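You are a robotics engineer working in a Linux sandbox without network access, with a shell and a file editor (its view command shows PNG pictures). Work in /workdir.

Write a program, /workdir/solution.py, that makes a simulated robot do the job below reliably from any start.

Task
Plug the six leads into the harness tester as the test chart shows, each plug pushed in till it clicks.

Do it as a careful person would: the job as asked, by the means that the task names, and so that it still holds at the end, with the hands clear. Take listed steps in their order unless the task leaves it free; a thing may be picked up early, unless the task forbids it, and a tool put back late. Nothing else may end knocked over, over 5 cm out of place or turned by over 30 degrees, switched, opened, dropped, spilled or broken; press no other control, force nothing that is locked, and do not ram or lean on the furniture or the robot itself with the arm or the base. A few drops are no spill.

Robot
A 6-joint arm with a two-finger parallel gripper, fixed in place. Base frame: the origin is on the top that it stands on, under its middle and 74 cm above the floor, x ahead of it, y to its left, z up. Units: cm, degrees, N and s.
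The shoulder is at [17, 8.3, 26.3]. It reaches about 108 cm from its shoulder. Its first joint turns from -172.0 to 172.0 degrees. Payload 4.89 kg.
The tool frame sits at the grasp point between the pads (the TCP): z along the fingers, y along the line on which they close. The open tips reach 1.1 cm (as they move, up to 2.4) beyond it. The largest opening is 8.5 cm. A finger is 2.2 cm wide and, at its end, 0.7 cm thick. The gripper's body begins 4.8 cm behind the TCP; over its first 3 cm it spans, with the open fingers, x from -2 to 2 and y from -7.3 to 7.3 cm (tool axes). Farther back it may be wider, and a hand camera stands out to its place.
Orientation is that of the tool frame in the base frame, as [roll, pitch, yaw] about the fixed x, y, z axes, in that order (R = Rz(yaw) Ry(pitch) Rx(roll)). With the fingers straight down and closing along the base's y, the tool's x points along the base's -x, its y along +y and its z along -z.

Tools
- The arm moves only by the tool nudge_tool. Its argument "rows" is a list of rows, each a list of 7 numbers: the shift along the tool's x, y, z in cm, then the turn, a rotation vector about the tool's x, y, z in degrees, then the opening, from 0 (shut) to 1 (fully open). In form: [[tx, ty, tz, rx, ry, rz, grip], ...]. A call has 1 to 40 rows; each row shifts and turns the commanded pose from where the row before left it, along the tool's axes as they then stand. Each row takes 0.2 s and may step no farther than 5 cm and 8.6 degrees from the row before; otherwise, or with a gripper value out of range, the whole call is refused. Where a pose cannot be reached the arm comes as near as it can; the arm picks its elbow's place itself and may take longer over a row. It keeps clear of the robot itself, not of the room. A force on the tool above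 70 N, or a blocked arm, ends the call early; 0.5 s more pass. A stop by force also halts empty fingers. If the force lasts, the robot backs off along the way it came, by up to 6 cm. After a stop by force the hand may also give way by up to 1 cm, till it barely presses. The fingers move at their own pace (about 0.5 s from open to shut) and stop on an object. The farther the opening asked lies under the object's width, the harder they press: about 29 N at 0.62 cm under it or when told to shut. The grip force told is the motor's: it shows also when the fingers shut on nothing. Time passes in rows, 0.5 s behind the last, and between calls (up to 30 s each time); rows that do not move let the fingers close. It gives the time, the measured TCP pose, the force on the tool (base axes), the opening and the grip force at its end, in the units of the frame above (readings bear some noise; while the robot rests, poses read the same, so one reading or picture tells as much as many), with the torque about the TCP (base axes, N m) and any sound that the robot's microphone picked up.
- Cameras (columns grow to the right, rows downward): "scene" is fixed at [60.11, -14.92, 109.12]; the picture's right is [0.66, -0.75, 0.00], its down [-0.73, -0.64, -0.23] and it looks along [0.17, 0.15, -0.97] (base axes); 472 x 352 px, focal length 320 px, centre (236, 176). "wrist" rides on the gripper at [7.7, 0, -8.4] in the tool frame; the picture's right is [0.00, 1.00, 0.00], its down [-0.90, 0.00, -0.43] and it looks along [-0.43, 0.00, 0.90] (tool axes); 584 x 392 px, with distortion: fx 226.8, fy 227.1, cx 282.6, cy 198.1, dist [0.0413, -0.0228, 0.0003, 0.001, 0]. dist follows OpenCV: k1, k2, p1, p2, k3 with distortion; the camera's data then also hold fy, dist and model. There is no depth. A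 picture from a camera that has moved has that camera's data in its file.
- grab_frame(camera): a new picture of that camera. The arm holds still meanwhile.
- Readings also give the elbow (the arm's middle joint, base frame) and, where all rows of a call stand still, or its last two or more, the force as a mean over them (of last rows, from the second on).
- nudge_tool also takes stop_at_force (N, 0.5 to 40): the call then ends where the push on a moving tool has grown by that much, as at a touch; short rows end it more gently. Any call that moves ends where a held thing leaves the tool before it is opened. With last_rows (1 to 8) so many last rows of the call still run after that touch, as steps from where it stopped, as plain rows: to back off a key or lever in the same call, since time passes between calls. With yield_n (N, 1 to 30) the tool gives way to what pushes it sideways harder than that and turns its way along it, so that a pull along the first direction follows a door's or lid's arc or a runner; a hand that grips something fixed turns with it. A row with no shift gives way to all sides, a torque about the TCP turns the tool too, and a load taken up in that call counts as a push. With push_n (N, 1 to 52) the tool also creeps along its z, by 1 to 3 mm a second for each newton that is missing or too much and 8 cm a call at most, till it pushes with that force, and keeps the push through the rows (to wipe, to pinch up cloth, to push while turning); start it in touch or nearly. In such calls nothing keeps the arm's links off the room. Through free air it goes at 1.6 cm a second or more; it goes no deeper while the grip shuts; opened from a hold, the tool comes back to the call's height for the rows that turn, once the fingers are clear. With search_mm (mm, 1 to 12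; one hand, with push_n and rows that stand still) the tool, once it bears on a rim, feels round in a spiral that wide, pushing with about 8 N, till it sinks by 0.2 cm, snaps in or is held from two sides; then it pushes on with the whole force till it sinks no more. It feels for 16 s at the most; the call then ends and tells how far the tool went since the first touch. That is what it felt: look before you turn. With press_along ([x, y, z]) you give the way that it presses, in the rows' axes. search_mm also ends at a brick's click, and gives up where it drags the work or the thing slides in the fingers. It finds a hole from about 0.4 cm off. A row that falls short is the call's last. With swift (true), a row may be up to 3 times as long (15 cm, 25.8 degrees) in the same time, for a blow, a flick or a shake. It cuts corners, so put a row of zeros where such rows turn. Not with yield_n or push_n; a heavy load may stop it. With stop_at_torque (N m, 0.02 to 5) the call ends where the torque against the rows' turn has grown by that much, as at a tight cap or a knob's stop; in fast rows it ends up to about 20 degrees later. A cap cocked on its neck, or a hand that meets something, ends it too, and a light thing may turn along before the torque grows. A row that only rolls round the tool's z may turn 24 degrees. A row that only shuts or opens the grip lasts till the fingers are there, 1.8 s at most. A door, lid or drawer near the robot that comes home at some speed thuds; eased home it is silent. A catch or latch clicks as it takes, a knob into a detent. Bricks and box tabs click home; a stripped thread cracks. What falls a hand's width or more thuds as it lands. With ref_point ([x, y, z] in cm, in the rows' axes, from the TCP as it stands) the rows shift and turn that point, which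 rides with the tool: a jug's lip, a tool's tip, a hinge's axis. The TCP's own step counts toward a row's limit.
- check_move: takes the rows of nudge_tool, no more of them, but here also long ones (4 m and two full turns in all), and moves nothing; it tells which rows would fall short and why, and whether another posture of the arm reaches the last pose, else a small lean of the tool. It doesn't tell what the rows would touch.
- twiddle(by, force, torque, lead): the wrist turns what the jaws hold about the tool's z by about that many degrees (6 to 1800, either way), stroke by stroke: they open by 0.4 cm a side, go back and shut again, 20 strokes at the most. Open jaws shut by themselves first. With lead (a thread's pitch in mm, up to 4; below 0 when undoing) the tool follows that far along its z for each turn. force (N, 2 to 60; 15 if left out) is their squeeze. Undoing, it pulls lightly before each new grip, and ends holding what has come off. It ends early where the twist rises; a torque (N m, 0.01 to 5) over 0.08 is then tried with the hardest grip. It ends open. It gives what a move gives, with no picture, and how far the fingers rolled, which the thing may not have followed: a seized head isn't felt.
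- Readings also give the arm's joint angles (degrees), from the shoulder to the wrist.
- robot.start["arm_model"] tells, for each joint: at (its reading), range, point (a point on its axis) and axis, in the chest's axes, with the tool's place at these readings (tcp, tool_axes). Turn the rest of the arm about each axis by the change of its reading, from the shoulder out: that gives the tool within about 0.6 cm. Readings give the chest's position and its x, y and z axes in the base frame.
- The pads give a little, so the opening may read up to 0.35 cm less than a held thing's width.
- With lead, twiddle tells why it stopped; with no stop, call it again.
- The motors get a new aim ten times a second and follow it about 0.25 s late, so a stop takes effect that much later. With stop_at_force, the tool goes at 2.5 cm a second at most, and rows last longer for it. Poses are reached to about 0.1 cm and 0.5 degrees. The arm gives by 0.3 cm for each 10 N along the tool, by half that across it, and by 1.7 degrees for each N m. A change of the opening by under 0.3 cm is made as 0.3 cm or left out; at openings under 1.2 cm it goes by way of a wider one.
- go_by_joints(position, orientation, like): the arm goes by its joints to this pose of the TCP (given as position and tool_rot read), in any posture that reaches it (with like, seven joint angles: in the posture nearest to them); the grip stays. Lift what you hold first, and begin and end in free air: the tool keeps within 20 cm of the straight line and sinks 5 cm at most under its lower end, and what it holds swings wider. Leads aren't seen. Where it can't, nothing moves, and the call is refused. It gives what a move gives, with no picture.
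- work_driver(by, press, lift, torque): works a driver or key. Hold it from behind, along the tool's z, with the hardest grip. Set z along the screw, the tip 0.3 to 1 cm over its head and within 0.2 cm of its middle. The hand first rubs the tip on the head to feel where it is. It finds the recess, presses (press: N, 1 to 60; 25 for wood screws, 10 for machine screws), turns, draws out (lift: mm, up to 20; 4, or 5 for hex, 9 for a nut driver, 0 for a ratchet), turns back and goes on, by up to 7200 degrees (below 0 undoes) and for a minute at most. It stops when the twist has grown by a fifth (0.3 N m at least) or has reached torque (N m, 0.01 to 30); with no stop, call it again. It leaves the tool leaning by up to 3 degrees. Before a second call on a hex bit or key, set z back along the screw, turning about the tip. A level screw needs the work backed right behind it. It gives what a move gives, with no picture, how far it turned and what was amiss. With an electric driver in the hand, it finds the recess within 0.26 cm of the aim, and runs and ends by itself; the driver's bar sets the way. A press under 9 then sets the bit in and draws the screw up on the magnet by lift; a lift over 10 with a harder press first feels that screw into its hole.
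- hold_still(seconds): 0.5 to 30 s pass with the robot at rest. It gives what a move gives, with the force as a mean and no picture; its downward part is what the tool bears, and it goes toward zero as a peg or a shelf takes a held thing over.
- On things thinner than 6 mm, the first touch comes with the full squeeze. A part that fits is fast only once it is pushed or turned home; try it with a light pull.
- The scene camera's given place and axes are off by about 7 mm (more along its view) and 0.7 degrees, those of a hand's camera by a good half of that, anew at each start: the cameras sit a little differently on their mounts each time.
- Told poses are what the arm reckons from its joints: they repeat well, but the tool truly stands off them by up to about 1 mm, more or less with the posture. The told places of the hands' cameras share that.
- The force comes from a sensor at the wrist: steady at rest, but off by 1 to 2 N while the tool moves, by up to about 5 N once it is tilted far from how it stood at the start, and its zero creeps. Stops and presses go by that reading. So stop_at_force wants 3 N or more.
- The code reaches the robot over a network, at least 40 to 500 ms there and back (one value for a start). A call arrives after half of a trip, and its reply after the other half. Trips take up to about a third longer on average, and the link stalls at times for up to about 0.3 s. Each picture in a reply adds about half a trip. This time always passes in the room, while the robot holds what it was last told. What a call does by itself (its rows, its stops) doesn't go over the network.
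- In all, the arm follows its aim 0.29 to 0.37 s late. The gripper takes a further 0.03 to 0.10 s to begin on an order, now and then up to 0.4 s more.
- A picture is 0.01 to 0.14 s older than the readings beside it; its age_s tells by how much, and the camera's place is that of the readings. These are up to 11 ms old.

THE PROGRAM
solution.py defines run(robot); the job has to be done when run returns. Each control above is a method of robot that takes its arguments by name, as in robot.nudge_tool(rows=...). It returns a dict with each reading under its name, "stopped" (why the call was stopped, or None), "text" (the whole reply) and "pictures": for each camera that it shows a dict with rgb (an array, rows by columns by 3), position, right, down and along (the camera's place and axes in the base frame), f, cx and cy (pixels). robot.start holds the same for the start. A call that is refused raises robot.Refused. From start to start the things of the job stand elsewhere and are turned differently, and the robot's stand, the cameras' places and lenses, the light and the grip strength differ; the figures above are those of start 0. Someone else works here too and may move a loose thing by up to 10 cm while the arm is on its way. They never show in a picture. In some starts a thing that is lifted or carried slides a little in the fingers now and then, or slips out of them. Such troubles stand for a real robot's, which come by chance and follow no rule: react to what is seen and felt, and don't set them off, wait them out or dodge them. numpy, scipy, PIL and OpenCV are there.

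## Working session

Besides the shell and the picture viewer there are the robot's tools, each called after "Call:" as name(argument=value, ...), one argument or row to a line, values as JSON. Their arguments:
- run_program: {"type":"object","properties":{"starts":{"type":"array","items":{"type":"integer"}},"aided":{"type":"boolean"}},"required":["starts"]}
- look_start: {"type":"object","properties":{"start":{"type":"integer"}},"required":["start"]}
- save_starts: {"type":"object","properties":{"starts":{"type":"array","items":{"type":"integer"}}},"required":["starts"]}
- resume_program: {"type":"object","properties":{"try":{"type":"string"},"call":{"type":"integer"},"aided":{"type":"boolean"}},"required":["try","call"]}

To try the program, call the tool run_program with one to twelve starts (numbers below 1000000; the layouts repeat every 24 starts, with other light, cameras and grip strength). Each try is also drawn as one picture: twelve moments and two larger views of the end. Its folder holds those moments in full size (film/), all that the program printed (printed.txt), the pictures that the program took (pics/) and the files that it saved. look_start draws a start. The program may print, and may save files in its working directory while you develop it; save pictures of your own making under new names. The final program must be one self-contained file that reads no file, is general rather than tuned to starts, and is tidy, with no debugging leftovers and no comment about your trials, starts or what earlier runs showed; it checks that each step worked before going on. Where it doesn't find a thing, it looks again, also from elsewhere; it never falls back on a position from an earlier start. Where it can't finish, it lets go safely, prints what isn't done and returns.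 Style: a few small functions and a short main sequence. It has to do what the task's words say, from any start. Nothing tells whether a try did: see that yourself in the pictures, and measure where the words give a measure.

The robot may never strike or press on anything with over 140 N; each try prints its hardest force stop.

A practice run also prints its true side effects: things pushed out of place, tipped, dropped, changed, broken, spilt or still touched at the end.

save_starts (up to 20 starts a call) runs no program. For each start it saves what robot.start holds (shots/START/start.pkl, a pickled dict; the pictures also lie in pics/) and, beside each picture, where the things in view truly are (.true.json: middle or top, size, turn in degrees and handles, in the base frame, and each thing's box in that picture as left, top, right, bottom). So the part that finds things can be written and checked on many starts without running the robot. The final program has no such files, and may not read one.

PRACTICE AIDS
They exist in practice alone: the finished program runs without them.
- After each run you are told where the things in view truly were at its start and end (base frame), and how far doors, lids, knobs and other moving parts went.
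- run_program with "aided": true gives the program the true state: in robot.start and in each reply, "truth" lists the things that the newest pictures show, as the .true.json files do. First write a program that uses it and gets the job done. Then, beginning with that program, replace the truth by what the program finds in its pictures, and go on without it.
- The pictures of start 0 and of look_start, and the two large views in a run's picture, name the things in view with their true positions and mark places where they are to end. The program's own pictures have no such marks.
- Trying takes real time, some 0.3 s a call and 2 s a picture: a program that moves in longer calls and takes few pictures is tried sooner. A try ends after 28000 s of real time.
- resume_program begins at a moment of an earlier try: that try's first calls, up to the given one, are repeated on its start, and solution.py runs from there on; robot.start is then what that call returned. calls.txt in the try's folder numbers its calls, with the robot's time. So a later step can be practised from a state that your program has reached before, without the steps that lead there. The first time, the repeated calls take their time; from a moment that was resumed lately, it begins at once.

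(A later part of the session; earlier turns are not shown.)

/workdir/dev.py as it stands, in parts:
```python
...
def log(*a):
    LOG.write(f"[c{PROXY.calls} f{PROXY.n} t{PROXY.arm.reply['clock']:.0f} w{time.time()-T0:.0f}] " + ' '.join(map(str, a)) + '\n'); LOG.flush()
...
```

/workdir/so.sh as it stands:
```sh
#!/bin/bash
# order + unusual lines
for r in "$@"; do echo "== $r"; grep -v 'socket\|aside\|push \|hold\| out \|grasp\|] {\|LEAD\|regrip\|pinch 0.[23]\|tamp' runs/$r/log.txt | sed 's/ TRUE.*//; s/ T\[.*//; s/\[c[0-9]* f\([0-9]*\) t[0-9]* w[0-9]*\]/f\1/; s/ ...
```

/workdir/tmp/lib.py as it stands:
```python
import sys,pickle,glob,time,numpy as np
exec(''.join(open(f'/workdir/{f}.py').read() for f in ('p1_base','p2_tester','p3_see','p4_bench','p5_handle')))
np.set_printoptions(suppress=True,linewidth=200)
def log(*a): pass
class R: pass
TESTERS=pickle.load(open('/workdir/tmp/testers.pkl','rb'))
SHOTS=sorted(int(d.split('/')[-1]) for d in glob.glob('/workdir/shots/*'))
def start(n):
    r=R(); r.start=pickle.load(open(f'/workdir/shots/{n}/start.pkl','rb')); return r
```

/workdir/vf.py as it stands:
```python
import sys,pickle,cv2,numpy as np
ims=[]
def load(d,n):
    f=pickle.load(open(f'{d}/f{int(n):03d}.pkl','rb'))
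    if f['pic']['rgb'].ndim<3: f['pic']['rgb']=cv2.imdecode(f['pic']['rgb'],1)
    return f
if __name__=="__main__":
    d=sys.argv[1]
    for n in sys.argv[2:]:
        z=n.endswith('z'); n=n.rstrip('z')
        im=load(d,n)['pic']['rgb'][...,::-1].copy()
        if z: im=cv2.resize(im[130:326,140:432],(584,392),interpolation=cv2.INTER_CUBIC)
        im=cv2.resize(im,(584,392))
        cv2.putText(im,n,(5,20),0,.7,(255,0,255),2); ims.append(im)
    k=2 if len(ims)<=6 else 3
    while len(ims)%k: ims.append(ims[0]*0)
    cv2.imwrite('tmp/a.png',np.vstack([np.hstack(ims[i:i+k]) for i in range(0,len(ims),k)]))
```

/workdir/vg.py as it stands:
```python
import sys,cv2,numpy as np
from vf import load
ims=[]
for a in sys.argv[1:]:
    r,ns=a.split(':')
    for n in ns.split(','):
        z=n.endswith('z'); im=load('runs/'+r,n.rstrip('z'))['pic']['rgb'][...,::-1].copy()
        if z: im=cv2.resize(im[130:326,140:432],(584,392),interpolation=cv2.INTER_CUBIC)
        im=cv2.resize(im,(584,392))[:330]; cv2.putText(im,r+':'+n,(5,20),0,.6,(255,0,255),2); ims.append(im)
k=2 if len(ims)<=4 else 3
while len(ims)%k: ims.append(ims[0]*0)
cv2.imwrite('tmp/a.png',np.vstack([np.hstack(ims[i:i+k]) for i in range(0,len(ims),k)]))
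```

View /workdir/tmp/a.png

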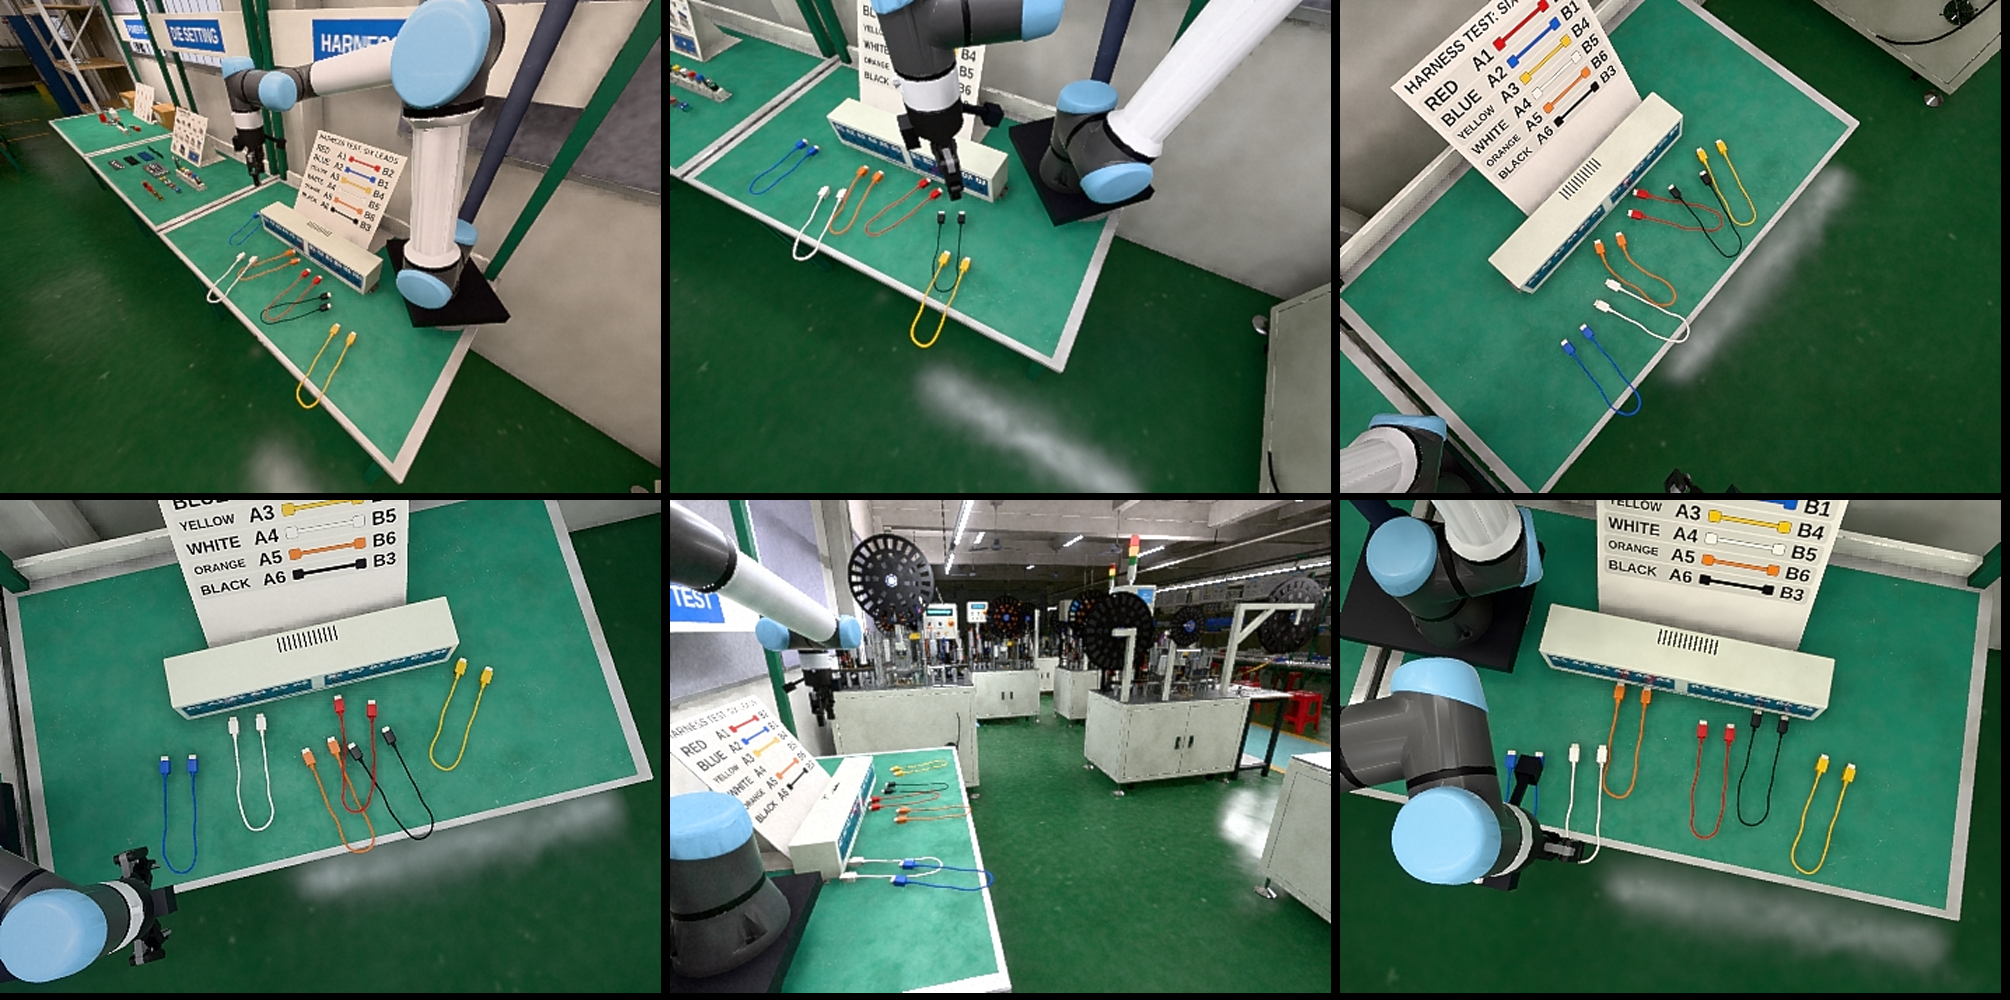

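```bash
cd /workdir && W=110 ./so.sh 051_start395 | grep -v pinch | head -110; python vg.py 051_start395:11,12,14,19,22,30,40,50,60,70,80,90
```

```text
== 051_start395
f12 ORDER red0.0 yel0.4<bla bla2.4<yel ora1.1(drag [-10 -19]) whi0.6(drag [-17 -17]) blu0.0
f12 hook end False p[-19.38 -37.65 2.25] a[ 2.3 -0.4 -12.1] F[-0.7 1.1 0.3]
f17 ORDER ora0.0 red0.7(drag [ 3 -19]) yel0.0 bla0.8<yel whi0.4 blu0.0
f17 hook end False p[ 4.95 -39.72 2.26] a[ -3.7 0.1 -11.7] F[-0.3 0.7 0 ]
f22 ORDER yel0.0<bla red0.4 bla2.4<yel ora1.0(drag [-10 -19]) whi0.4 blu0.0
f22 hook end False p[ -6.29 -39.74 2.24] a[ 1.9 -0.4 -11.8] F[-0.2 0.9 -0.3]
f27 ORDER yel0.0<bla red0.4 bla2.4<yel ora0.7 whi0.4 blu0.0
f30 yellow A3 [ 27.17 -15.1] [-38.2] 0.87 0.02
f35 yellow B4 [ 9.67 -22.42] [-89.1] 0.89 0.03
f42 ORDER red0.0 bla1.5 ora0.7(drag [ -7 -22]) whi0.4 blu0.0
f42 hook end False p[ -6.53 -43.32 2.29] a[ 6 -0.2 -12.3] F[-0 0.6 -0.4]
f47 ORDER bla0.0 red1.6 ora0.7 whi0.4 blu0.0
f55 black A6 [ 5.5 -10.59] [-71.3 19 1.3] 0.8 2.78 
f57 pull black 4.01 2.42 [] [ -5.4 -12.1 3.5] [35 0 5] lift 0.7 by [-3.2 1.6]
f57 landed p[ -5.32 -12.13 4.17] a[34.8 0 5.1] F[-0.7 -0.5 2.2]
f57 !fingers came down on something
f73 black B3 [ 0.88 -2.47] [-28.7 0 -4.6] 0.61 1.32 
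f75 pull black 3.05 0.42 [black] [-2.7 -7.1 2.7] [-41 0 25] lift 0.7 by [-18.3 -11.5]
f75 pull stopped p[-11.38 -12.45 3.4 ] a[-17.8 -0.4 25 ] F[ 2.4 2 -0.6]
f81 black B3 [-7.27 -6.01] [-14.5] 0.5 1.58 
f83 !black is not between the fingers
f92 black B3 [-6.65 -4.03] [-14.1] 0.59 1.67 
f94 landed p[-6.49 -3.55 4.21] a[-14.1 0.1 22.2] F[ 1 -1.6 0.4]
f94 !fingers came down on something
f110 black B3 [-6.54 -4.02] [-14.1] 0.59 1.91 
f112 landed p[-6.41 -3.55 4.19] a[-14.4 0.3 22.1] F[ 1.7 -1.4 0.6]
f112 !fingers came down on something
f128 black B3 [-6.55 -4.05] [-14.6] 0.62 1.88 
f128 landed p[-7.38 -7.5 3.64] a[-14.6 -0.4 22 ] F[ 1 -1.6 0.4]
f128 !fingers came down on something
f144 black B3 [-6.58 -4.04] [-14.6] 0.61 2.01 
f146 pull black 2.22 0.26 [black] [-7.4 -8.8 2.7] [14 0 25] lift 4.0 by [ 6.5 -3.6]
f146 pull stopped p[ -1.03 -12.29 4.26] a[-21.4 0.1 25 ] F[ 1.1 -0.8 0.8]
f149 black B3 [-4.55 -6.89 0.83] [23.4 -0 -6.7] 0.74 0.75 
f154 black A6 [10.62 -8.44 1.62] [-99.5 18 -11.4] 0.86 0.43 
f163 ORDER red0.0 ora0.8 whi0.4 blu0.0
f175 red A1 [ -6.2 -14.46] [5.3] 0.83 0.96
f177 pull red nose 1.14 0.08 [] [ -6.2 -14.4 2.8] [ 5 0 22] lift 0.3 by [-0.6 6 ]
f181 red A1 [-6.66 -8.89] [9.8] 0.76 0.84
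f186 red B2 [-0.88 -2.33] [2.3] 0.71 0.51
f193 ORDER ora0.0 whi0.0 blu0.0
f196 orange B6 [ -8.56 -16.33] [15.3] 0.85 0.75
f198 pull orange 0.91 0.09 [orange] [ -7.1 -21.4 2.5] [19 0 5] lift 0.7 by [ 3.5 -6.8]
f201 orange B6 [ -4.09 -22.17] [2.6] 0.85 0.1
f206 orange A5 [ -2.87 -19.04] [90.6] 0.84 0.13
f213 ORDER whi0.0 blu0.0
f216 white B5 [-17.59 -17.97] [2.1] 0.9 0.05
f221 white A4 [ -5.79 -21.89] [94.3] 0.91 0.01
f228 ORDER blu0.0
f231 blue B1 [-31.2 -7.12] [-8.4] 0.88 0.05
f237 blue A2 [-20.98 -15.71] [73.2] 0.87 0.01
f239 failed the did not enter A2
f239 lay down [-20.9 -15.8 0.8] [73] 0
f239 !did not enter A2
f244 blue A2 [-21.04 -15.71] [74.5] 0.88 0.01
f253 [heard: pop]
f272 ORDER bla0.0
f275 black B3 [13.14 -2.14 1.62] [-32.1 -0 -11.6] 0.7 0.33 
f277 stopped: stopped in row 12: the held thing left the tool; the commanded pose is now the measured one
f277 failed the gave way in the fingers at B3
f277 !gave way in the fingers at B3
f289 black B3 [11.86 -2.3 1.49] [-26.1 16.2 -20.4] 0.86 0.76 
f291 pull black 2.26 0.76 [] [ 9.7 -5.7 3.7] [47 0 25] lift 0.7 by [-10.4 -17.2]
f291 !black lead was not gripped alone
f296 black B3 [11.11 -2.28 1.26] [-26.6 16.4 -13.6] 0.86 1.67 
f298 pull black 3.01 0.93 [] [-3.6 -5.8 5.8] [-13 0 25] lift 0.7 by [-11.2 -16.8]
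f298 pull stopped p[-3.73 -5.85 6.38] a[-13 -0.2 24.8] F[ 0.9 0.4 -3.3]
f301 black B3 [10.94 -2.3 1.43] [-28.6 16.1 -16.5] 0.83 1.83 
f303 pull black 2.95 0.87 [] [-3.4 -6.3 5.6] [-1 0 5] lift 0.7 by [-11.8 -16.4]
f303 pull stopped p[-3.42 -6.35 6.25] a[-0.9 0.6 5 ] F[ 0.9 1.7 -3.5]
f306 black B3 [10.78 -2.26 1.39] [-30.7 16.2 -19 ] 0.79 2.12 
f308 pull black 3.49 1.28 [] [-3.7 -5.9 5.6] [-13 0 5] lift 0.7 by [-10.2 -17.2]
f308 pull stopped p[-3.78 -5.88 6.17] a[-13.1 -0.2 5 ] F[ 1.1 2.3 -3.7]
f311 black B3 [10.75 -2.26 1.43] [-28.8 0 -16.7] 0.78 None 
f313 pull black 3.45 1.3 [] [-3.5 -6.5 5.6] [-1 0 5] lift 0.7 by [-11.8 -16.3]
f313 pull stopped p[-3.65 -6.5 6.22] a[-1 0 5.1] F[ 1.4 1.9 -3.5]
f316 black B3 [10.75 -2.26 1.4 ] [-29.2 0 -18.4] 0.81 None 
f318 pull black 2.89 1.23 [] [ 7.3 -11.4 2.5] [24 0 5] lift 0.7 by [ -7.6 -18.7]
f318 pull stopped p[ 6.58 -13.52 3.27] a[24.2 0.2 5 ] F[ 1.9 2.1 -1 ]
f321 black B3 [ 9.69 -2.31 1.38] [-11.7 0 -20.2] 0.64 None 
f323 pull black 2.71 1.26 [] [ 7.3 -12.5 2.5] [-1 0 5] lift 0.7 by [ -6 -16.6]
f323 !black lead was not gripped alone
f328 black B3 [10.25 -2.31 1.23] [-20.1 0 -11.9] 0.74 None 
f330 pull black 2.55 1.0 [] [ 7.5 -12.2 2.5] [12 0 5] lift 0.7 by [ -9.2 -17.9]
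f330 !black lead was not gripped alone
f335 black B3 [10.16 -2.3 1.26] [-21.1 0 -13.5] 0.72 None 
f337 pull black 2.86 1.31 [] [ 7.4 -12.2 2.5] [-13 0 5] lift 0.7 by [ -9.5 -17.8]
f337 pull stopped p[ 7.28 -12.25 2.91] a[-13.2 -0.1 4.9] F[ 1.4 0.5 -0.8]
f337 [heard: pop]
f347 black B3 [10.58 -2.29 1.32] [-25.3 16.5 -15.1] 0.79 None 
f349 pull black 2.95 1.39 [] [ 7 -12.3 2.7] [-25 0 25] lift 0.7 by [ -5.2 -16.9]
f349 pull stopped p[ 6.14 -14.97 3.4 ] a[-25 -0.1 25 ] F[ 3 1.4 -1 ]
f352 black B3 [10.02 -2.28 1.29] [-23 0 -17.4] 0.67 None 
f354 pull black 2.85 1.34 [] [ 7.2 -12.4 2.5] [155 0 5] lift 0.7 by [-10.1 -17.4]
f354 pull stopped p[ 6.12 -14.17 3.33] a[155.1 0.3 4.8] F[ 1.2 2.4 -0.8]
f359 ORDER whi0.0
f365 white B5 [16.8 -2.47] [-36.5] 0.47 2.31
f367 pull white 2.28 0.62 [] [12.8 -6.8 2.7] [-48 0 25] lift 0.7 by [ 0.3 -10.9]
f367 pull stopped p[12.89 -7.73 3.2 ] a[-53.1 0.5 25.2] F[ 2 -0.7 -0.2]
f379 white B5 [16.97 -2.71] [-36.6] 0.52 2.4
f381 pull white 2.45 0.51 [] [ 3.7 -16.4 2.5] [-33 0 5] lift 0.7 by [ -1.4 -14.5]
f381 pull stopped p[ 3.36 -19.72 3.24] a[-32.7 0.1 5 ] F[-0.6 2.4 -1.2]
f386 white B5 [15.04 -3.65] [-23.7] 0.62 0.89
f386 [heard: pop]
f386 landed p[14.21 -6 3.31] a[-24.1 0.2 31.6] F[ 3 -5.5 -5.1]
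f386 !fingers came down on something
f400 white B5 [14.36 -2.44] [-23.3] 0.81 0.28
f407 ORDER yel0.0
f419 yellow B4 [18.97 -7.3 1.37] [-26 0 -25.2] 0.75 1.55
```

View /workdir/tmp/a.png

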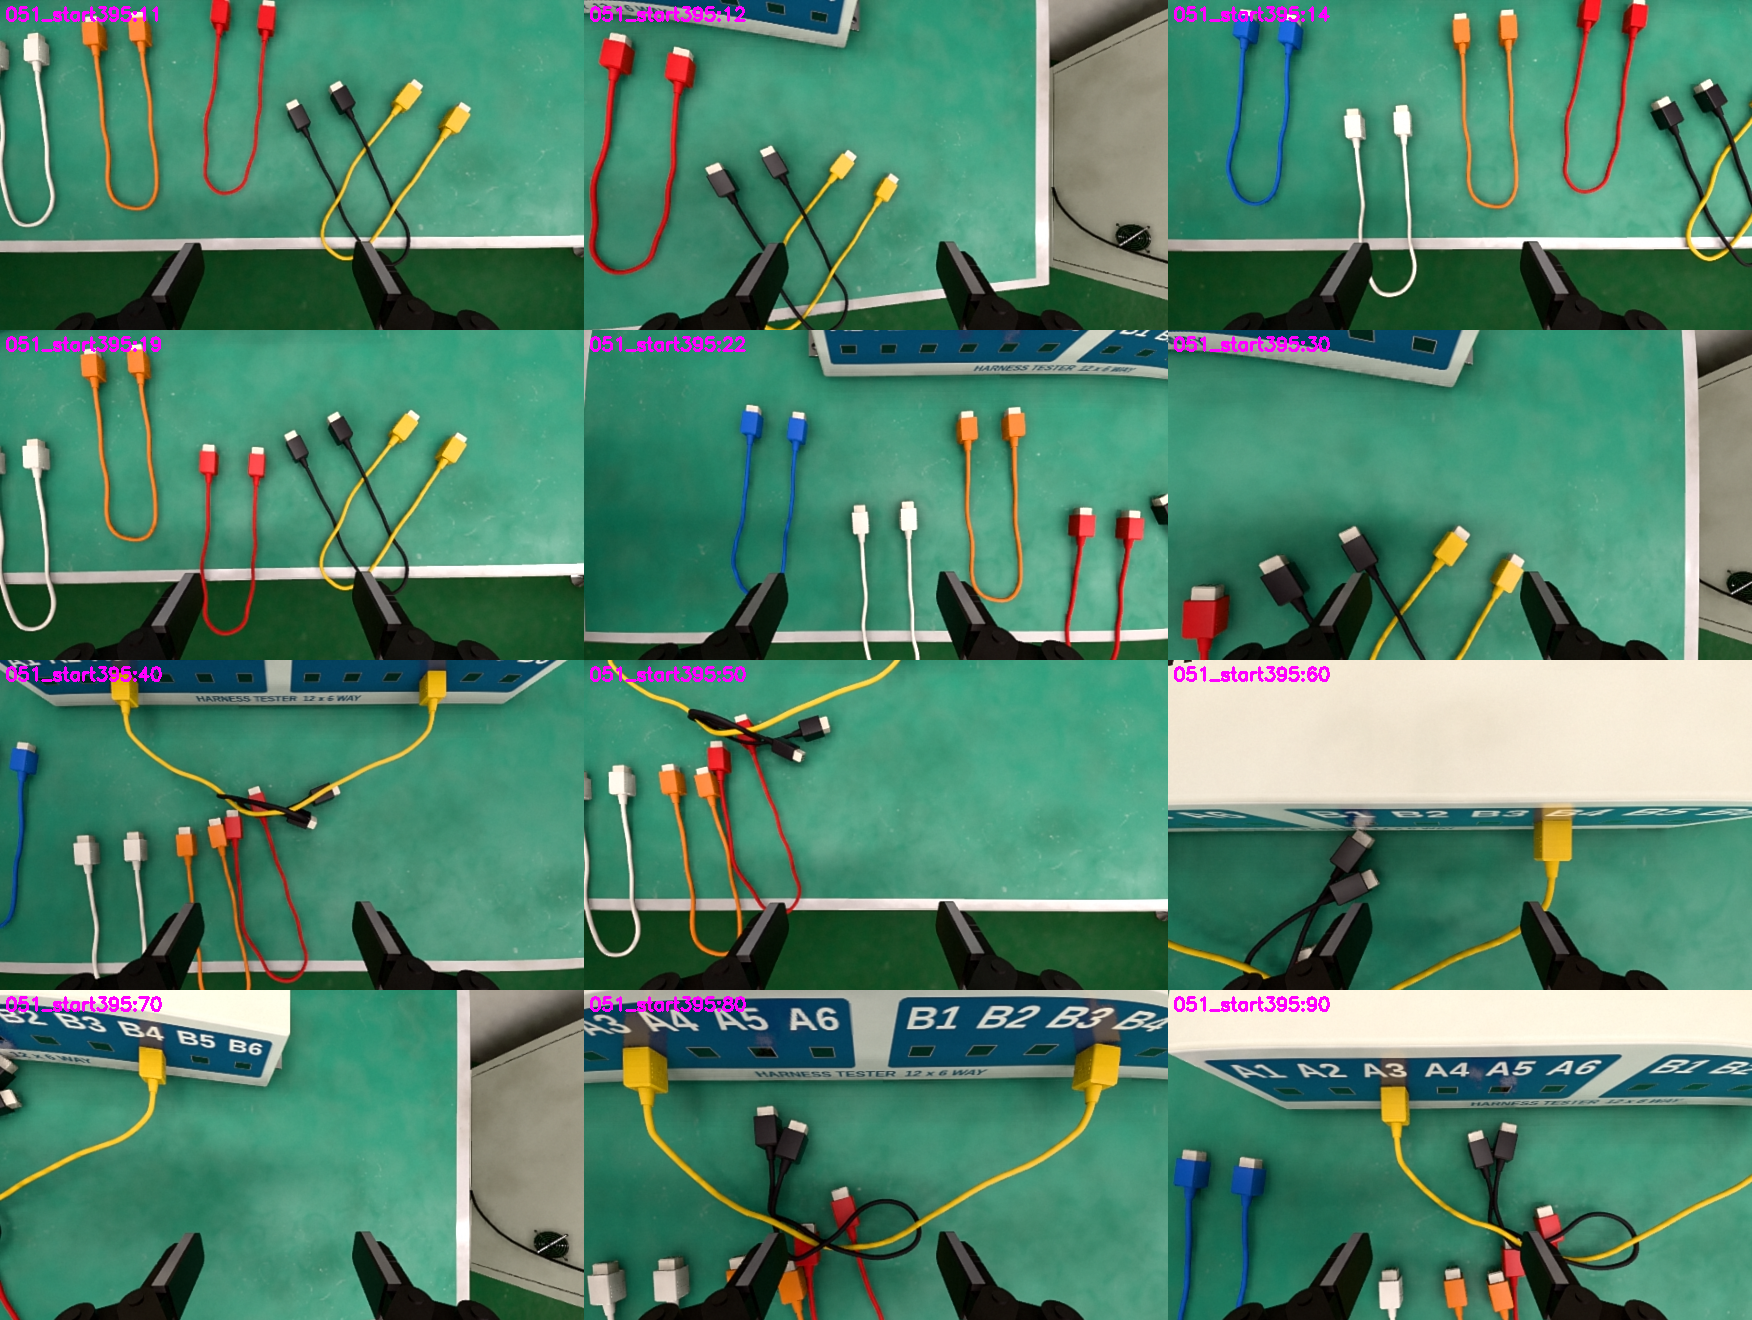

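```bash
cd /workdir && cat tmp/t17.py; cat tmp/t21.py; cat tmp/t15.py
```

```text
exec(open('/workdir/tmp/lib.py').read())
sys.path.insert(0,'/workdir')
from vf import load
ims=[]
for k in map(int,sys.argv[1:]):
    d=[d for d in sorted(glob.glob('/workdir/runs/03[0-7]_start*')+glob.glob('/workdir/runs/045_start*')) if int(d.split('start')[1])%24==k and glob.glob(d+'/f010.pkl') and not d.split('/')[-1].startswith(('032','034','035'))][-1]
    arm=Arm(start(k)); arm.tester,arm.mount,arm.white,arm.hand=pickle.load(open(d+'/calib.pkl','rb')); bench=Bench(arm)
    n=int([l for l in open(d+'/log.txt') if '] {' in l][0].split()[1][1:])
    sights=[Sight(View.of(load(d,str(i))['pic'],arm.tester,arm.mount),arm.white,arm.hand) for i in (n-2,n-1,n)]
    xs,ys=np.arange(-28,42,0.12),np.arange(0,-36,-0.12)
    X,Y=np.meshgrid(xs,ys)
    w=np.array([s.view.flatten(np.float32(~arm.hand),xs,ys,0.3)/np.hypot(np.hypot(X-s.view.place[0],Y-s.view.place[1]),20) for s in sights]).argmax(0)
    rgb=np.choose(w[...,None],[s.view.flatten(s.view.picture['rgb'],xs,ys,0.3) for s in sights]).copy()
    cv2.putText(rgb,str(k),(5,25),0,.8,(255,0,255),2)
    ims.append(rgb)
while len(ims)%3: ims.append(ims[0]*0)
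cv2.imwrite('/workdir/tmp/a.png',np.vstack([np.hstack(ims[i:i+3]) for i in range(0,len(ims),3)])[...,::-1])
exec(open('/workdir/tmp/lib.py').read())
sys.path.insert(0,'/workdir')
from vf import load
def state(run,frames):
    d='/workdir/runs/'+run; k=int(run.split('start')[1])%24
    arm=Arm(start(k)); arm.tester,arm.mount,arm.white,arm.hand=pickle.load(open(d+'/calib.pkl','rb'))
    F=[load(d,n) for n in frames]; arm.tester,arm.mount=F[-1]['tester'],F[-1]['mount']
    bench=Bench(arm); bench.seated=set(F[-1]['seated'])
    return arm,bench,[Sight(View.of(f['pic'],arm.tester,arm.mount),arm.white,arm.hand,bench.seated) for f in F]
def P(c,x,y,h,z=0.8): return Plug(c,np.array([x,y,z],float),np.array([h,0,0.]))
exec(open('/workdir/tmp/lib.py').read())
sys.path.insert(0,'/workdir')
from vf import load
def log(*a):
    if a[0]=='ORDER': print(k,a[1])
ims=[]
for k in (range(24) if len(sys.argv)<2 else map(int,sys.argv[1:])):
    d=[d for d in sorted(glob.glob('/workdir/runs/03[0-7]_start*')) if int(d.split('start')[1])%24==k and glob.glob(d+'/f010.pkl') and not d.split('/')[-1].startswith(('032','034','035'))][-1]
    arm=Arm(start(k)); arm.tester,arm.mount,arm.white,arm.hand=pickle.load(open(d+'/calib.pkl','rb')); bench=Bench(arm)
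    n=int([l for l in open(d+'/log.txt') if '] {' in l][0].split()[1][1:])
    sights=[Sight(View.of(load(d,str(i))['pic'],arm.tester,arm.mount),arm.white,arm.hand) for i in (n-2,n-1,n)]
    t0=time.time()
    found={c:bench.loose_plugs(c,sum((find_plugs(s,c) for s in sights),[]))[0] for c in CHART}
    t1=time.time(); plan_leads(bench,found,sights)
```

```bash
cd /workdir && python tmp/t17.py 0 1 4 8 9 10 11 12 13 15 16 17; python tmp/t15.py
```

```text
0 red0.0<bla bla1.6<red ora2.5 whi1.4 blu0.0 yel0.6
1 red0.0 ora1.4 bla1.6<red yel0.5 whi0.8(drag [-13. -19.]) blu0.0
2 bla0.0 ora1.9<whi whi2.0<ora red1.8(drag [ 10. -24.]) blu0.0 yel0.9<bla
3 red0.0 bla0.0 ora1.2(drag [ -4. -23.]) whi0.6(drag [-16. -17.]) blu0.0 yel0.0
4 red0.0<bla bla2.2 ora2.0 whi0.5 blu0.3(drag [-30.  -7.]) yel0.9
5 ora0.0 whi0.0 red1.0(drag [  3. -21.]) blu0.0 bla1.7(drag [ 21. -11.]) yel0.2
6 red0.0 bla0.0 ora0.7(drag [-14. -19.]) yel0.0 whi0.5(drag [-26. -15.]) blu0.0
7 yel0.0<bla bla2.0<yel ora0.8(drag [ -3. -21.]) whi0.2 red2.4(drag [  3. -23.]) blu0.0
8 red0.0<bla ora1.4 bla3.4<red whi0.8<ora blu0.0 yel0.0
9 ora0.0 red2.1<bla<ora bla3.3 whi0.6(drag [-13. -18.]) blu0.0 yel0.0
10 ora0.0<red red3.0<ora bla0.6(drag [ 19. -18.]) whi0.6(drag [-16. -17.]) blu0.2(drag [-34. -11.]) yel0.0
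11 red0.0 yel0.4<bla bla2.4<yel ora1.0(drag [ -4. -19.]) whi0.6(drag [-17. -17.]) blu0.0
12 red0.0 bla0.2<red ora3.5<red whi0.6(drag [-14. -18.]) blu0.0 yel0.0
13 bla0.0 red2.2<bla ora4.0<red<bla whi0.7(drag [-17. -21.]) blu0.0 yel0.0
14 red0.0 bla0.0 ora1.2(drag [-10. -21.]) whi0.6(drag [-13. -18.]) blu0.0 yel0.0
15 red0.0 yel0.4<bla bla4.9<yel ora1.0(drag [ -6. -20.]) whi0.4(drag [-19. -15.]) blu0.0
16 red0.0 bla0.0 ora0.7(drag [ -4. -21.]) yel0.0 whi0.5(drag [-19. -19.]) blu0.0
17 red0.0 yel0.0 bla0.4<yel ora1.2(drag [ -4. -23.]) whi0.8(drag [-18. -20.]) blu0.0
18 red0.0<bla bla1.4 yel0.0 ora1.3(drag [ -7. -21.]) whi0.3(drag [-25. -13.]) blu0.0
19 ora0.0 whi0.0<blu red1.1(drag [  5. -20.]) blu1.4 bla0.9(drag [ 20. -20.]) yel0.0
20 red0.0 bla0.0 ora1.0(drag [-12. -23.]) whi0.7(drag [-14. -21.]) blu0.0 yel0.0
21 red0.0 yel0.0 bla0.4<yel ora1.1(drag [ -4. -21.]) whi0.4(drag [-20. -15.]) blu0.0
22 bla0.0<yel ora0.4(drag [ -7. -11.]) whi0.2 red2.1(drag [ -0. -22.]) blu0.0 yel1.2
23 red0.0 bla0.0 yel0.0 ora1.3(drag [ -4. -24.]) whi0.9(drag [-15. -19.]) blu0.0
```

View /workdir/tmp/a.png

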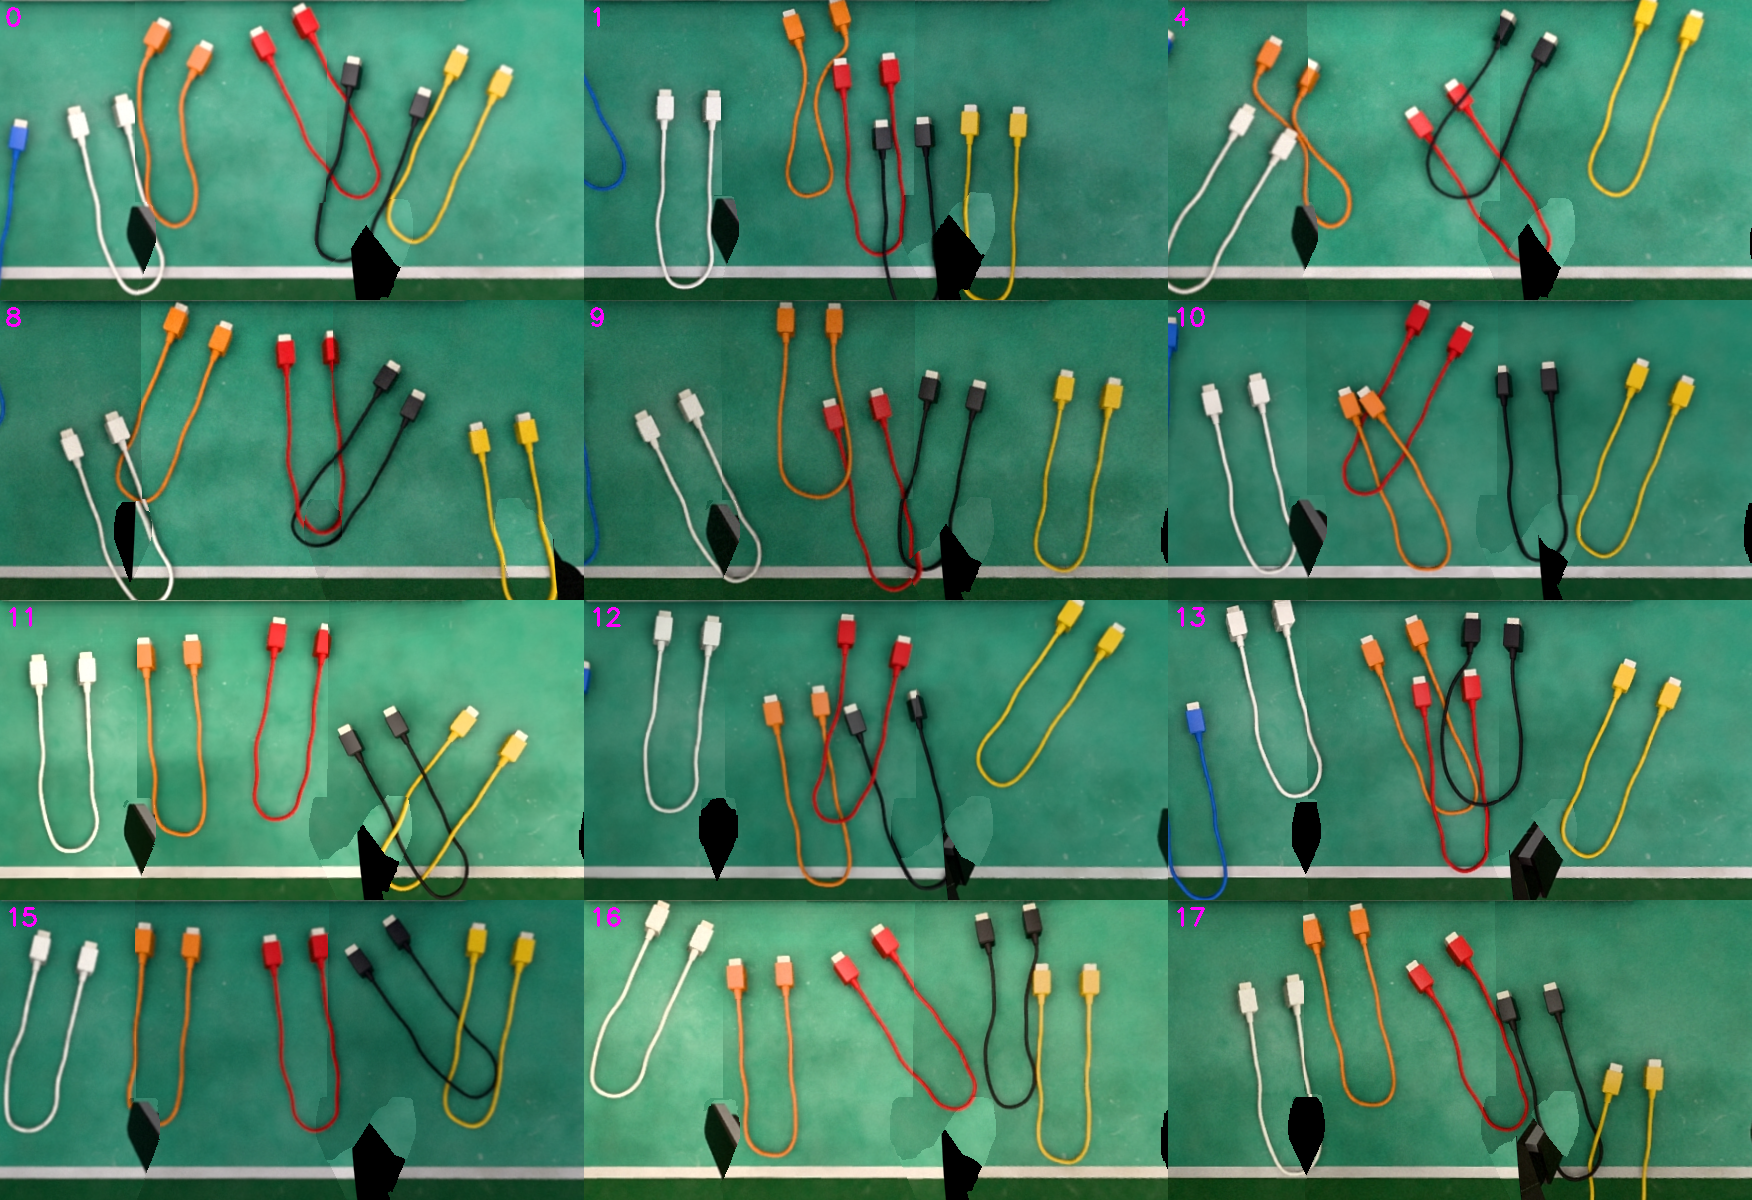

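```bash
cd /workdir && cat > tmp/side.py <<'EOF'
import glob,re,sys
for d in sorted(glob.glob('/workdir/runs/04[68]_start*')+glob.glob('/workdir/runs/05*_start*')):
    L=open(d+'/log.txt').read().split('\n'); last=None
    for i,l in enumerate(L):
        if '] plug ' in l: last=l
        if '] grasp ' in l: g=l
        m=re.search(r'lay down \[(.*?)\] \[(.*?)\] (-?30)',l)
        if m:
            col=last.split('] plug ')[1].split()[0]
            nxt=[x for x in L[i:] if '] grasp ' in x or '] plug ' in x][:6]
            ng=next((x for x in nxt if '] grasp ' in x),'')
            f=lambda s: re.sub(r' +',' ',s.split('] plug ')[1].split('TRUE')[0]).replace('0. ','0 ')
            print(d.split('/')[-1][:3]+d[-3:],l.split()[1],f(last)[:48],'->',m.group(1).split()[:2],m.group(2).split()[0],m.group(3),'| next',f(nxt[0])[:46] if '] plug ' in nxt[0] else '', ng.split()[-2:-1])
EOF
python tmp/side.py | sed "s/'//g"
```

```text
046347 f103 yellow B4 [ 8.56 -13.83 1.36] [-116.6 17.8 -14.5 -> [17.5, -7.1] -81. 30 | next yellow B4 [ 9.52 -7.92 1.41] [-88.2 0 -17.6] 0 [1.68]
046347 f134 yellow B4 [ 9.42 -10.99 1.32] [-105.5 -0 -16.4]  -> [9.4, -11.] -105. 30 | next yellow B4 [ 9.64 -10.39 1.3 ] [-102.5 -0 -15.2 [1.59]
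046347 f142 yellow B4 [ 9.79 -10.36 1.32] [-101.3 -0 -14.9]  -> [9.8, -10.4] -101. 30 | next yellow B4 [ 9.64 -10.13 1.37] [-101.1 -0 -14.7 [1.59]
046347 f156 yellow B4 [ 9.73 -10.07 1.33] [-100.4 -0 -14.9]  -> [9.7, -10.1] -100. 30 | next black B3 [15.02 -8.06 0.8 ] [-99.9 0 0 ] 0.82  [1.88]
046347 f227 yellow B4 [10.14 -9.58 1.32] [-94.3 -0 -11.3] 0. -> [6.5, -11.8] -94. -30 | next yellow B4 [ 7.3 -11.46 2.08] [-114.2 -0 -8.2]  [1.64]
046347 f233 yellow B4 [ 7.3 -11.46 2.08] [-114.2 -0 -8.2] 0. -> [7.3, -11.5] -100. -30 | next yellow B4 [ 7.43 -11.43 2.19] [-116.8 0 -4.4]  [1.64]
046347 f239 yellow B4 [ 7.43 -11.43 2.19] [-116.8 0 -4.4] 0. -> [7.4, -11.4] -103. -30 | next yellow B4 [ 7.45 -11.51 2.11] [-115.8 -0 -7. ] [1.64]
046347 f247 yellow B4 [ 7.45 -11.51 2.11] [-115.8 -0 -7. ] 0 -> [18.3, -8.7] -82. 30 | next yellow B4 [16.82 -9.53 1.57] [-87.6 0 -13.8] 0 [0.36]
046347 f267 yellow B4 [15.47 -7.62 0.97] [-75. 24. -4.] 0.83 -> [17.1, -7.5] -82. -30 | next yellow B4 [15.54 -7.1 1.12] [-75.8 18.5 -5.7]  [1.8]
046347 f323 yellow B4 [14.25 -7.59 0.96] [-51.1 20.1 -4.7] 0 -> [-1.6, -19.9] -52. -30 | next yellow B4 [ 2.89 -21.66 1.12] [-83.4 22. -7.9] [1.64]
046347 f327 yellow B4 [ 2.89 -21.66 1.12] [-83.4 22. -7.9] 0 -> [12.5, -18.] -73. 30 | next yellow B4 [ 11.1 -16.61 1.07] [-50.1 20 -2. ]  [1.64]
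046347 f331 yellow B4 [ 11.1 -16.61 1.07] [-50.1 20 -2. ] 0. -> [14.5, -17.7] -74. -30 | next yellow B4 [ 13.34 -16.37 1.1 ] [-47.7 20 -2.2] [1.59]
046347 f335 yellow B4 [ 13.34 -16.37 1.1 ] [-47.7 20 -2.2] 0 -> [11.1, -18.4] -48. 30 | next yellow B4 [ 10.94 -18.43 1.05] [-54.9 20.2 -3. [1.72]
046347 f339 yellow B4 [ 10.94 -18.43 1.05] [-54.9 20.2 -3.8] -> [16.6, -14.4] -55. -30 | next yellow B4 [ 14.92 -14.04 1.06] [-40.4 19.1 -2. [1.59]
046347 f343 yellow B4 [ 14.92 -14.04 1.06] [-40.4 19.1 -2.7] -> [10.3, -19.4] -41. -30 | next yellow B4 [ 10.81 -19.66 1.02] [-55.6 20.5 -3. [1.68]
046347 f347 yellow B4 [ 10.81 -19.66 1.02] [-55.6 20.5 -3.2] -> [-1.2, -18.8] -36. 30 | next yellow B4 [ 3.74 -21.98 1.09] [-78.7 15.1 -4.5 [1.8]
046347 f352 yellow B4 [ 3.74 -21.98 1.09] [-78.7 15.1 -4.5]  -> [11., -20.] -75. -30 | next white A4 [-8.87 -4.68 1.4 ] [ 35.6 0 -22.3] 0. [0.64]
046347 f528 yellow B4 [ -4.9 -27.85 1.01] [-133.6 19.2 -2.9] -> [10.9, -22.2] -87. 30 | next yellow B4 [ 9.04 -21.32 1.03] [-57. 15.3 -2.2] [1.59]
046347 f532 yellow B4 [ 9.04 -21.32 1.03] [-57. 15.3 -2.2] 0 -> [13.3, -18.7] -58. -30 | next yellow B4 [ 11.52 -19.3 1.06] [-51.6 19.2 -2.8 [1.68]
046347 f536 yellow B4 [ 11.52 -19.3 1.06] [-51.6 19.2 -2.8]  -> [15.4, -16.2] -51. 30 | next yellow B4 [ 12.39 -16.16 0.8 ] [-37.2 0 0 ] 0. [2.32]
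048370 f51 red A1 [ 0.29 -2.34 0.8 ] [-14.2 0 0 ] 0.75 0.16 -> [-1.7, -22.1] -23. 30 | next red A1 [ 9. -12.34 0.98] [-82.7 17.8 -1.8] 0.8 [1.93]
048373 f81 orange A5 [-7.14 -9.05 0.8 ] [73.9 0 0 ] 0.69 0. -> [-3.7, -12.5] 86. 30 | next orange A5 [ -5.59 -12.7 1.9 ] [ 98.1 -22.2 -23 [1.64]
048373 f85 orange A5 [ -5.59 -12.7 1.9 ] [ 98.1 -22.2 -23.2 -> [-5.5, -12.7] 97. 30 | next orange A5 [ -6.11 -10.93 1.11] [ 54.7 0 -13.1] [1.92]
050372 f166 yellow B4 [14.1 -7.08 1.18] [-87.2 0 -1. ] 0.84  -> [12.1, -7.2] -87. 30 | next yellow B4 [13.78 -7.04 1.19] [-89. 0 -6.2] 0.8 [1.68]
050372 f170 yellow B4 [13.78 -7.04 1.19] [-89. 0 -6.2] 0.86  -> [11.8, -7.1] -89. 30 | next yellow B4 [12.97 -6.91 1.2 ] [-94.8 0 -9.7] 0. [1.75]
050372 f178 yellow B4 [13.14 -7.02 1.22] [-94.7 0 -10.6] 0.9 -> [13.1, -7.] -95. 30 | next yellow B4 [13.14 -7.33 1.21] [-96.7 -0 -9.5] 0 [0.36]
050372 f189 yellow B4 [14.91 -7.26 1.24] [-92.3 -0 -7.2] 0.7 -> [12.9, -7.2] -92. 30 | next yellow B4 [13.28 -7.66 1.32] [-97.4 -0 -12.3]  [1.61]
051392 f272 black A6 [-5.5 -6.09 1.14] [ 46.2 0 -10.7] 0.89  -> [8.8, -20.] 46. -30 | next black A6 [ 12.82 -23.7 1.19] [151.8 -0 26.3] 0 [2.25]
051394 f51 red A1 [ 0.38 -2.27 0.8 ] [-17.1 0 0 ] 0.73 0.24 -> [10.7, -20.5] -63. -30 | next red A1 [ 10.88 -11.79 0.8 ] [-59.2 0 0 ] 0.83  [1.92]
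051394 f65 red B2 [-21.51 -3.85 1.16] [-5. 0 10.8] 0.79 0.0 -> [-22., -11.3] -4. 30 | next red B2 [-21.38 -9.59 1.26] [14.4 0 9.6] 0.8 0. [1.66]
051394 f71 red B2 [-21.38 -9.59 1.26] [14.4 0 9.6] 0.8 0.14 -> [-23.2, -12.6] 25. 30 | next red A1 [-13.25 -24.49 0.8 ] [151.9 0 0 ] 0.84  [2.24]
051394 f161 red B2 [-19.59 -10.41 1.38] [ 25.9 -19.7 20.7] 0 -> [-24.1, -12.5] 45. -30 | next red B2 [-19.67 -9.12 1.41] [ 15.6 -22.5 22.9]  [1.63]
051394 f165 red B2 [-19.67 -9.12 1.41] [ 15.6 -22.5 22.9] 0. -> [-21.4, -12.2] 26. -30 | next red B2 [-20.06 -11.02 1.39] [ 31.5 -20.2 21.2] [1.63]
051394 f169 red B2 [-20.06 -11.02 1.39] [ 31.5 -20.2 21.2] 0 -> [-4.8, -22.2] 2. 30 | next red B2 [ -5.9 -18.74 0.98] [-2.9 -0 12.6] 0.63 [0.0]
051401 f86 black B3 [ 2.1 -10.39 0.94] [-67.5 15.8 -3.8] 0. -> [1.1, -8.1] -68. -30 | next black B3 [ 0.92 -7.48 0.8 ] [-61.4 0 0 ] 0.48  [0.36]
051401 f113 black A6 [-1.15 -4.51 0.8 ] [-26.2 0 0 ] 0.67 0. -> [-11.3, -7.9] 1. -30 | next black A6 [-11.9 -5.29 1.54] [ 35.2 -21. -26.4] [1.69]
051401 f121 black A6 [-11.9 -5.29 1.54] [ 35.2 -21. -26.4] 0 -> [-3.6, -7.7] 18. -30 | next black A6 [-3.89 -6.95 1.54] [ -8.2 0 -25. ] 0. [2.0]
```

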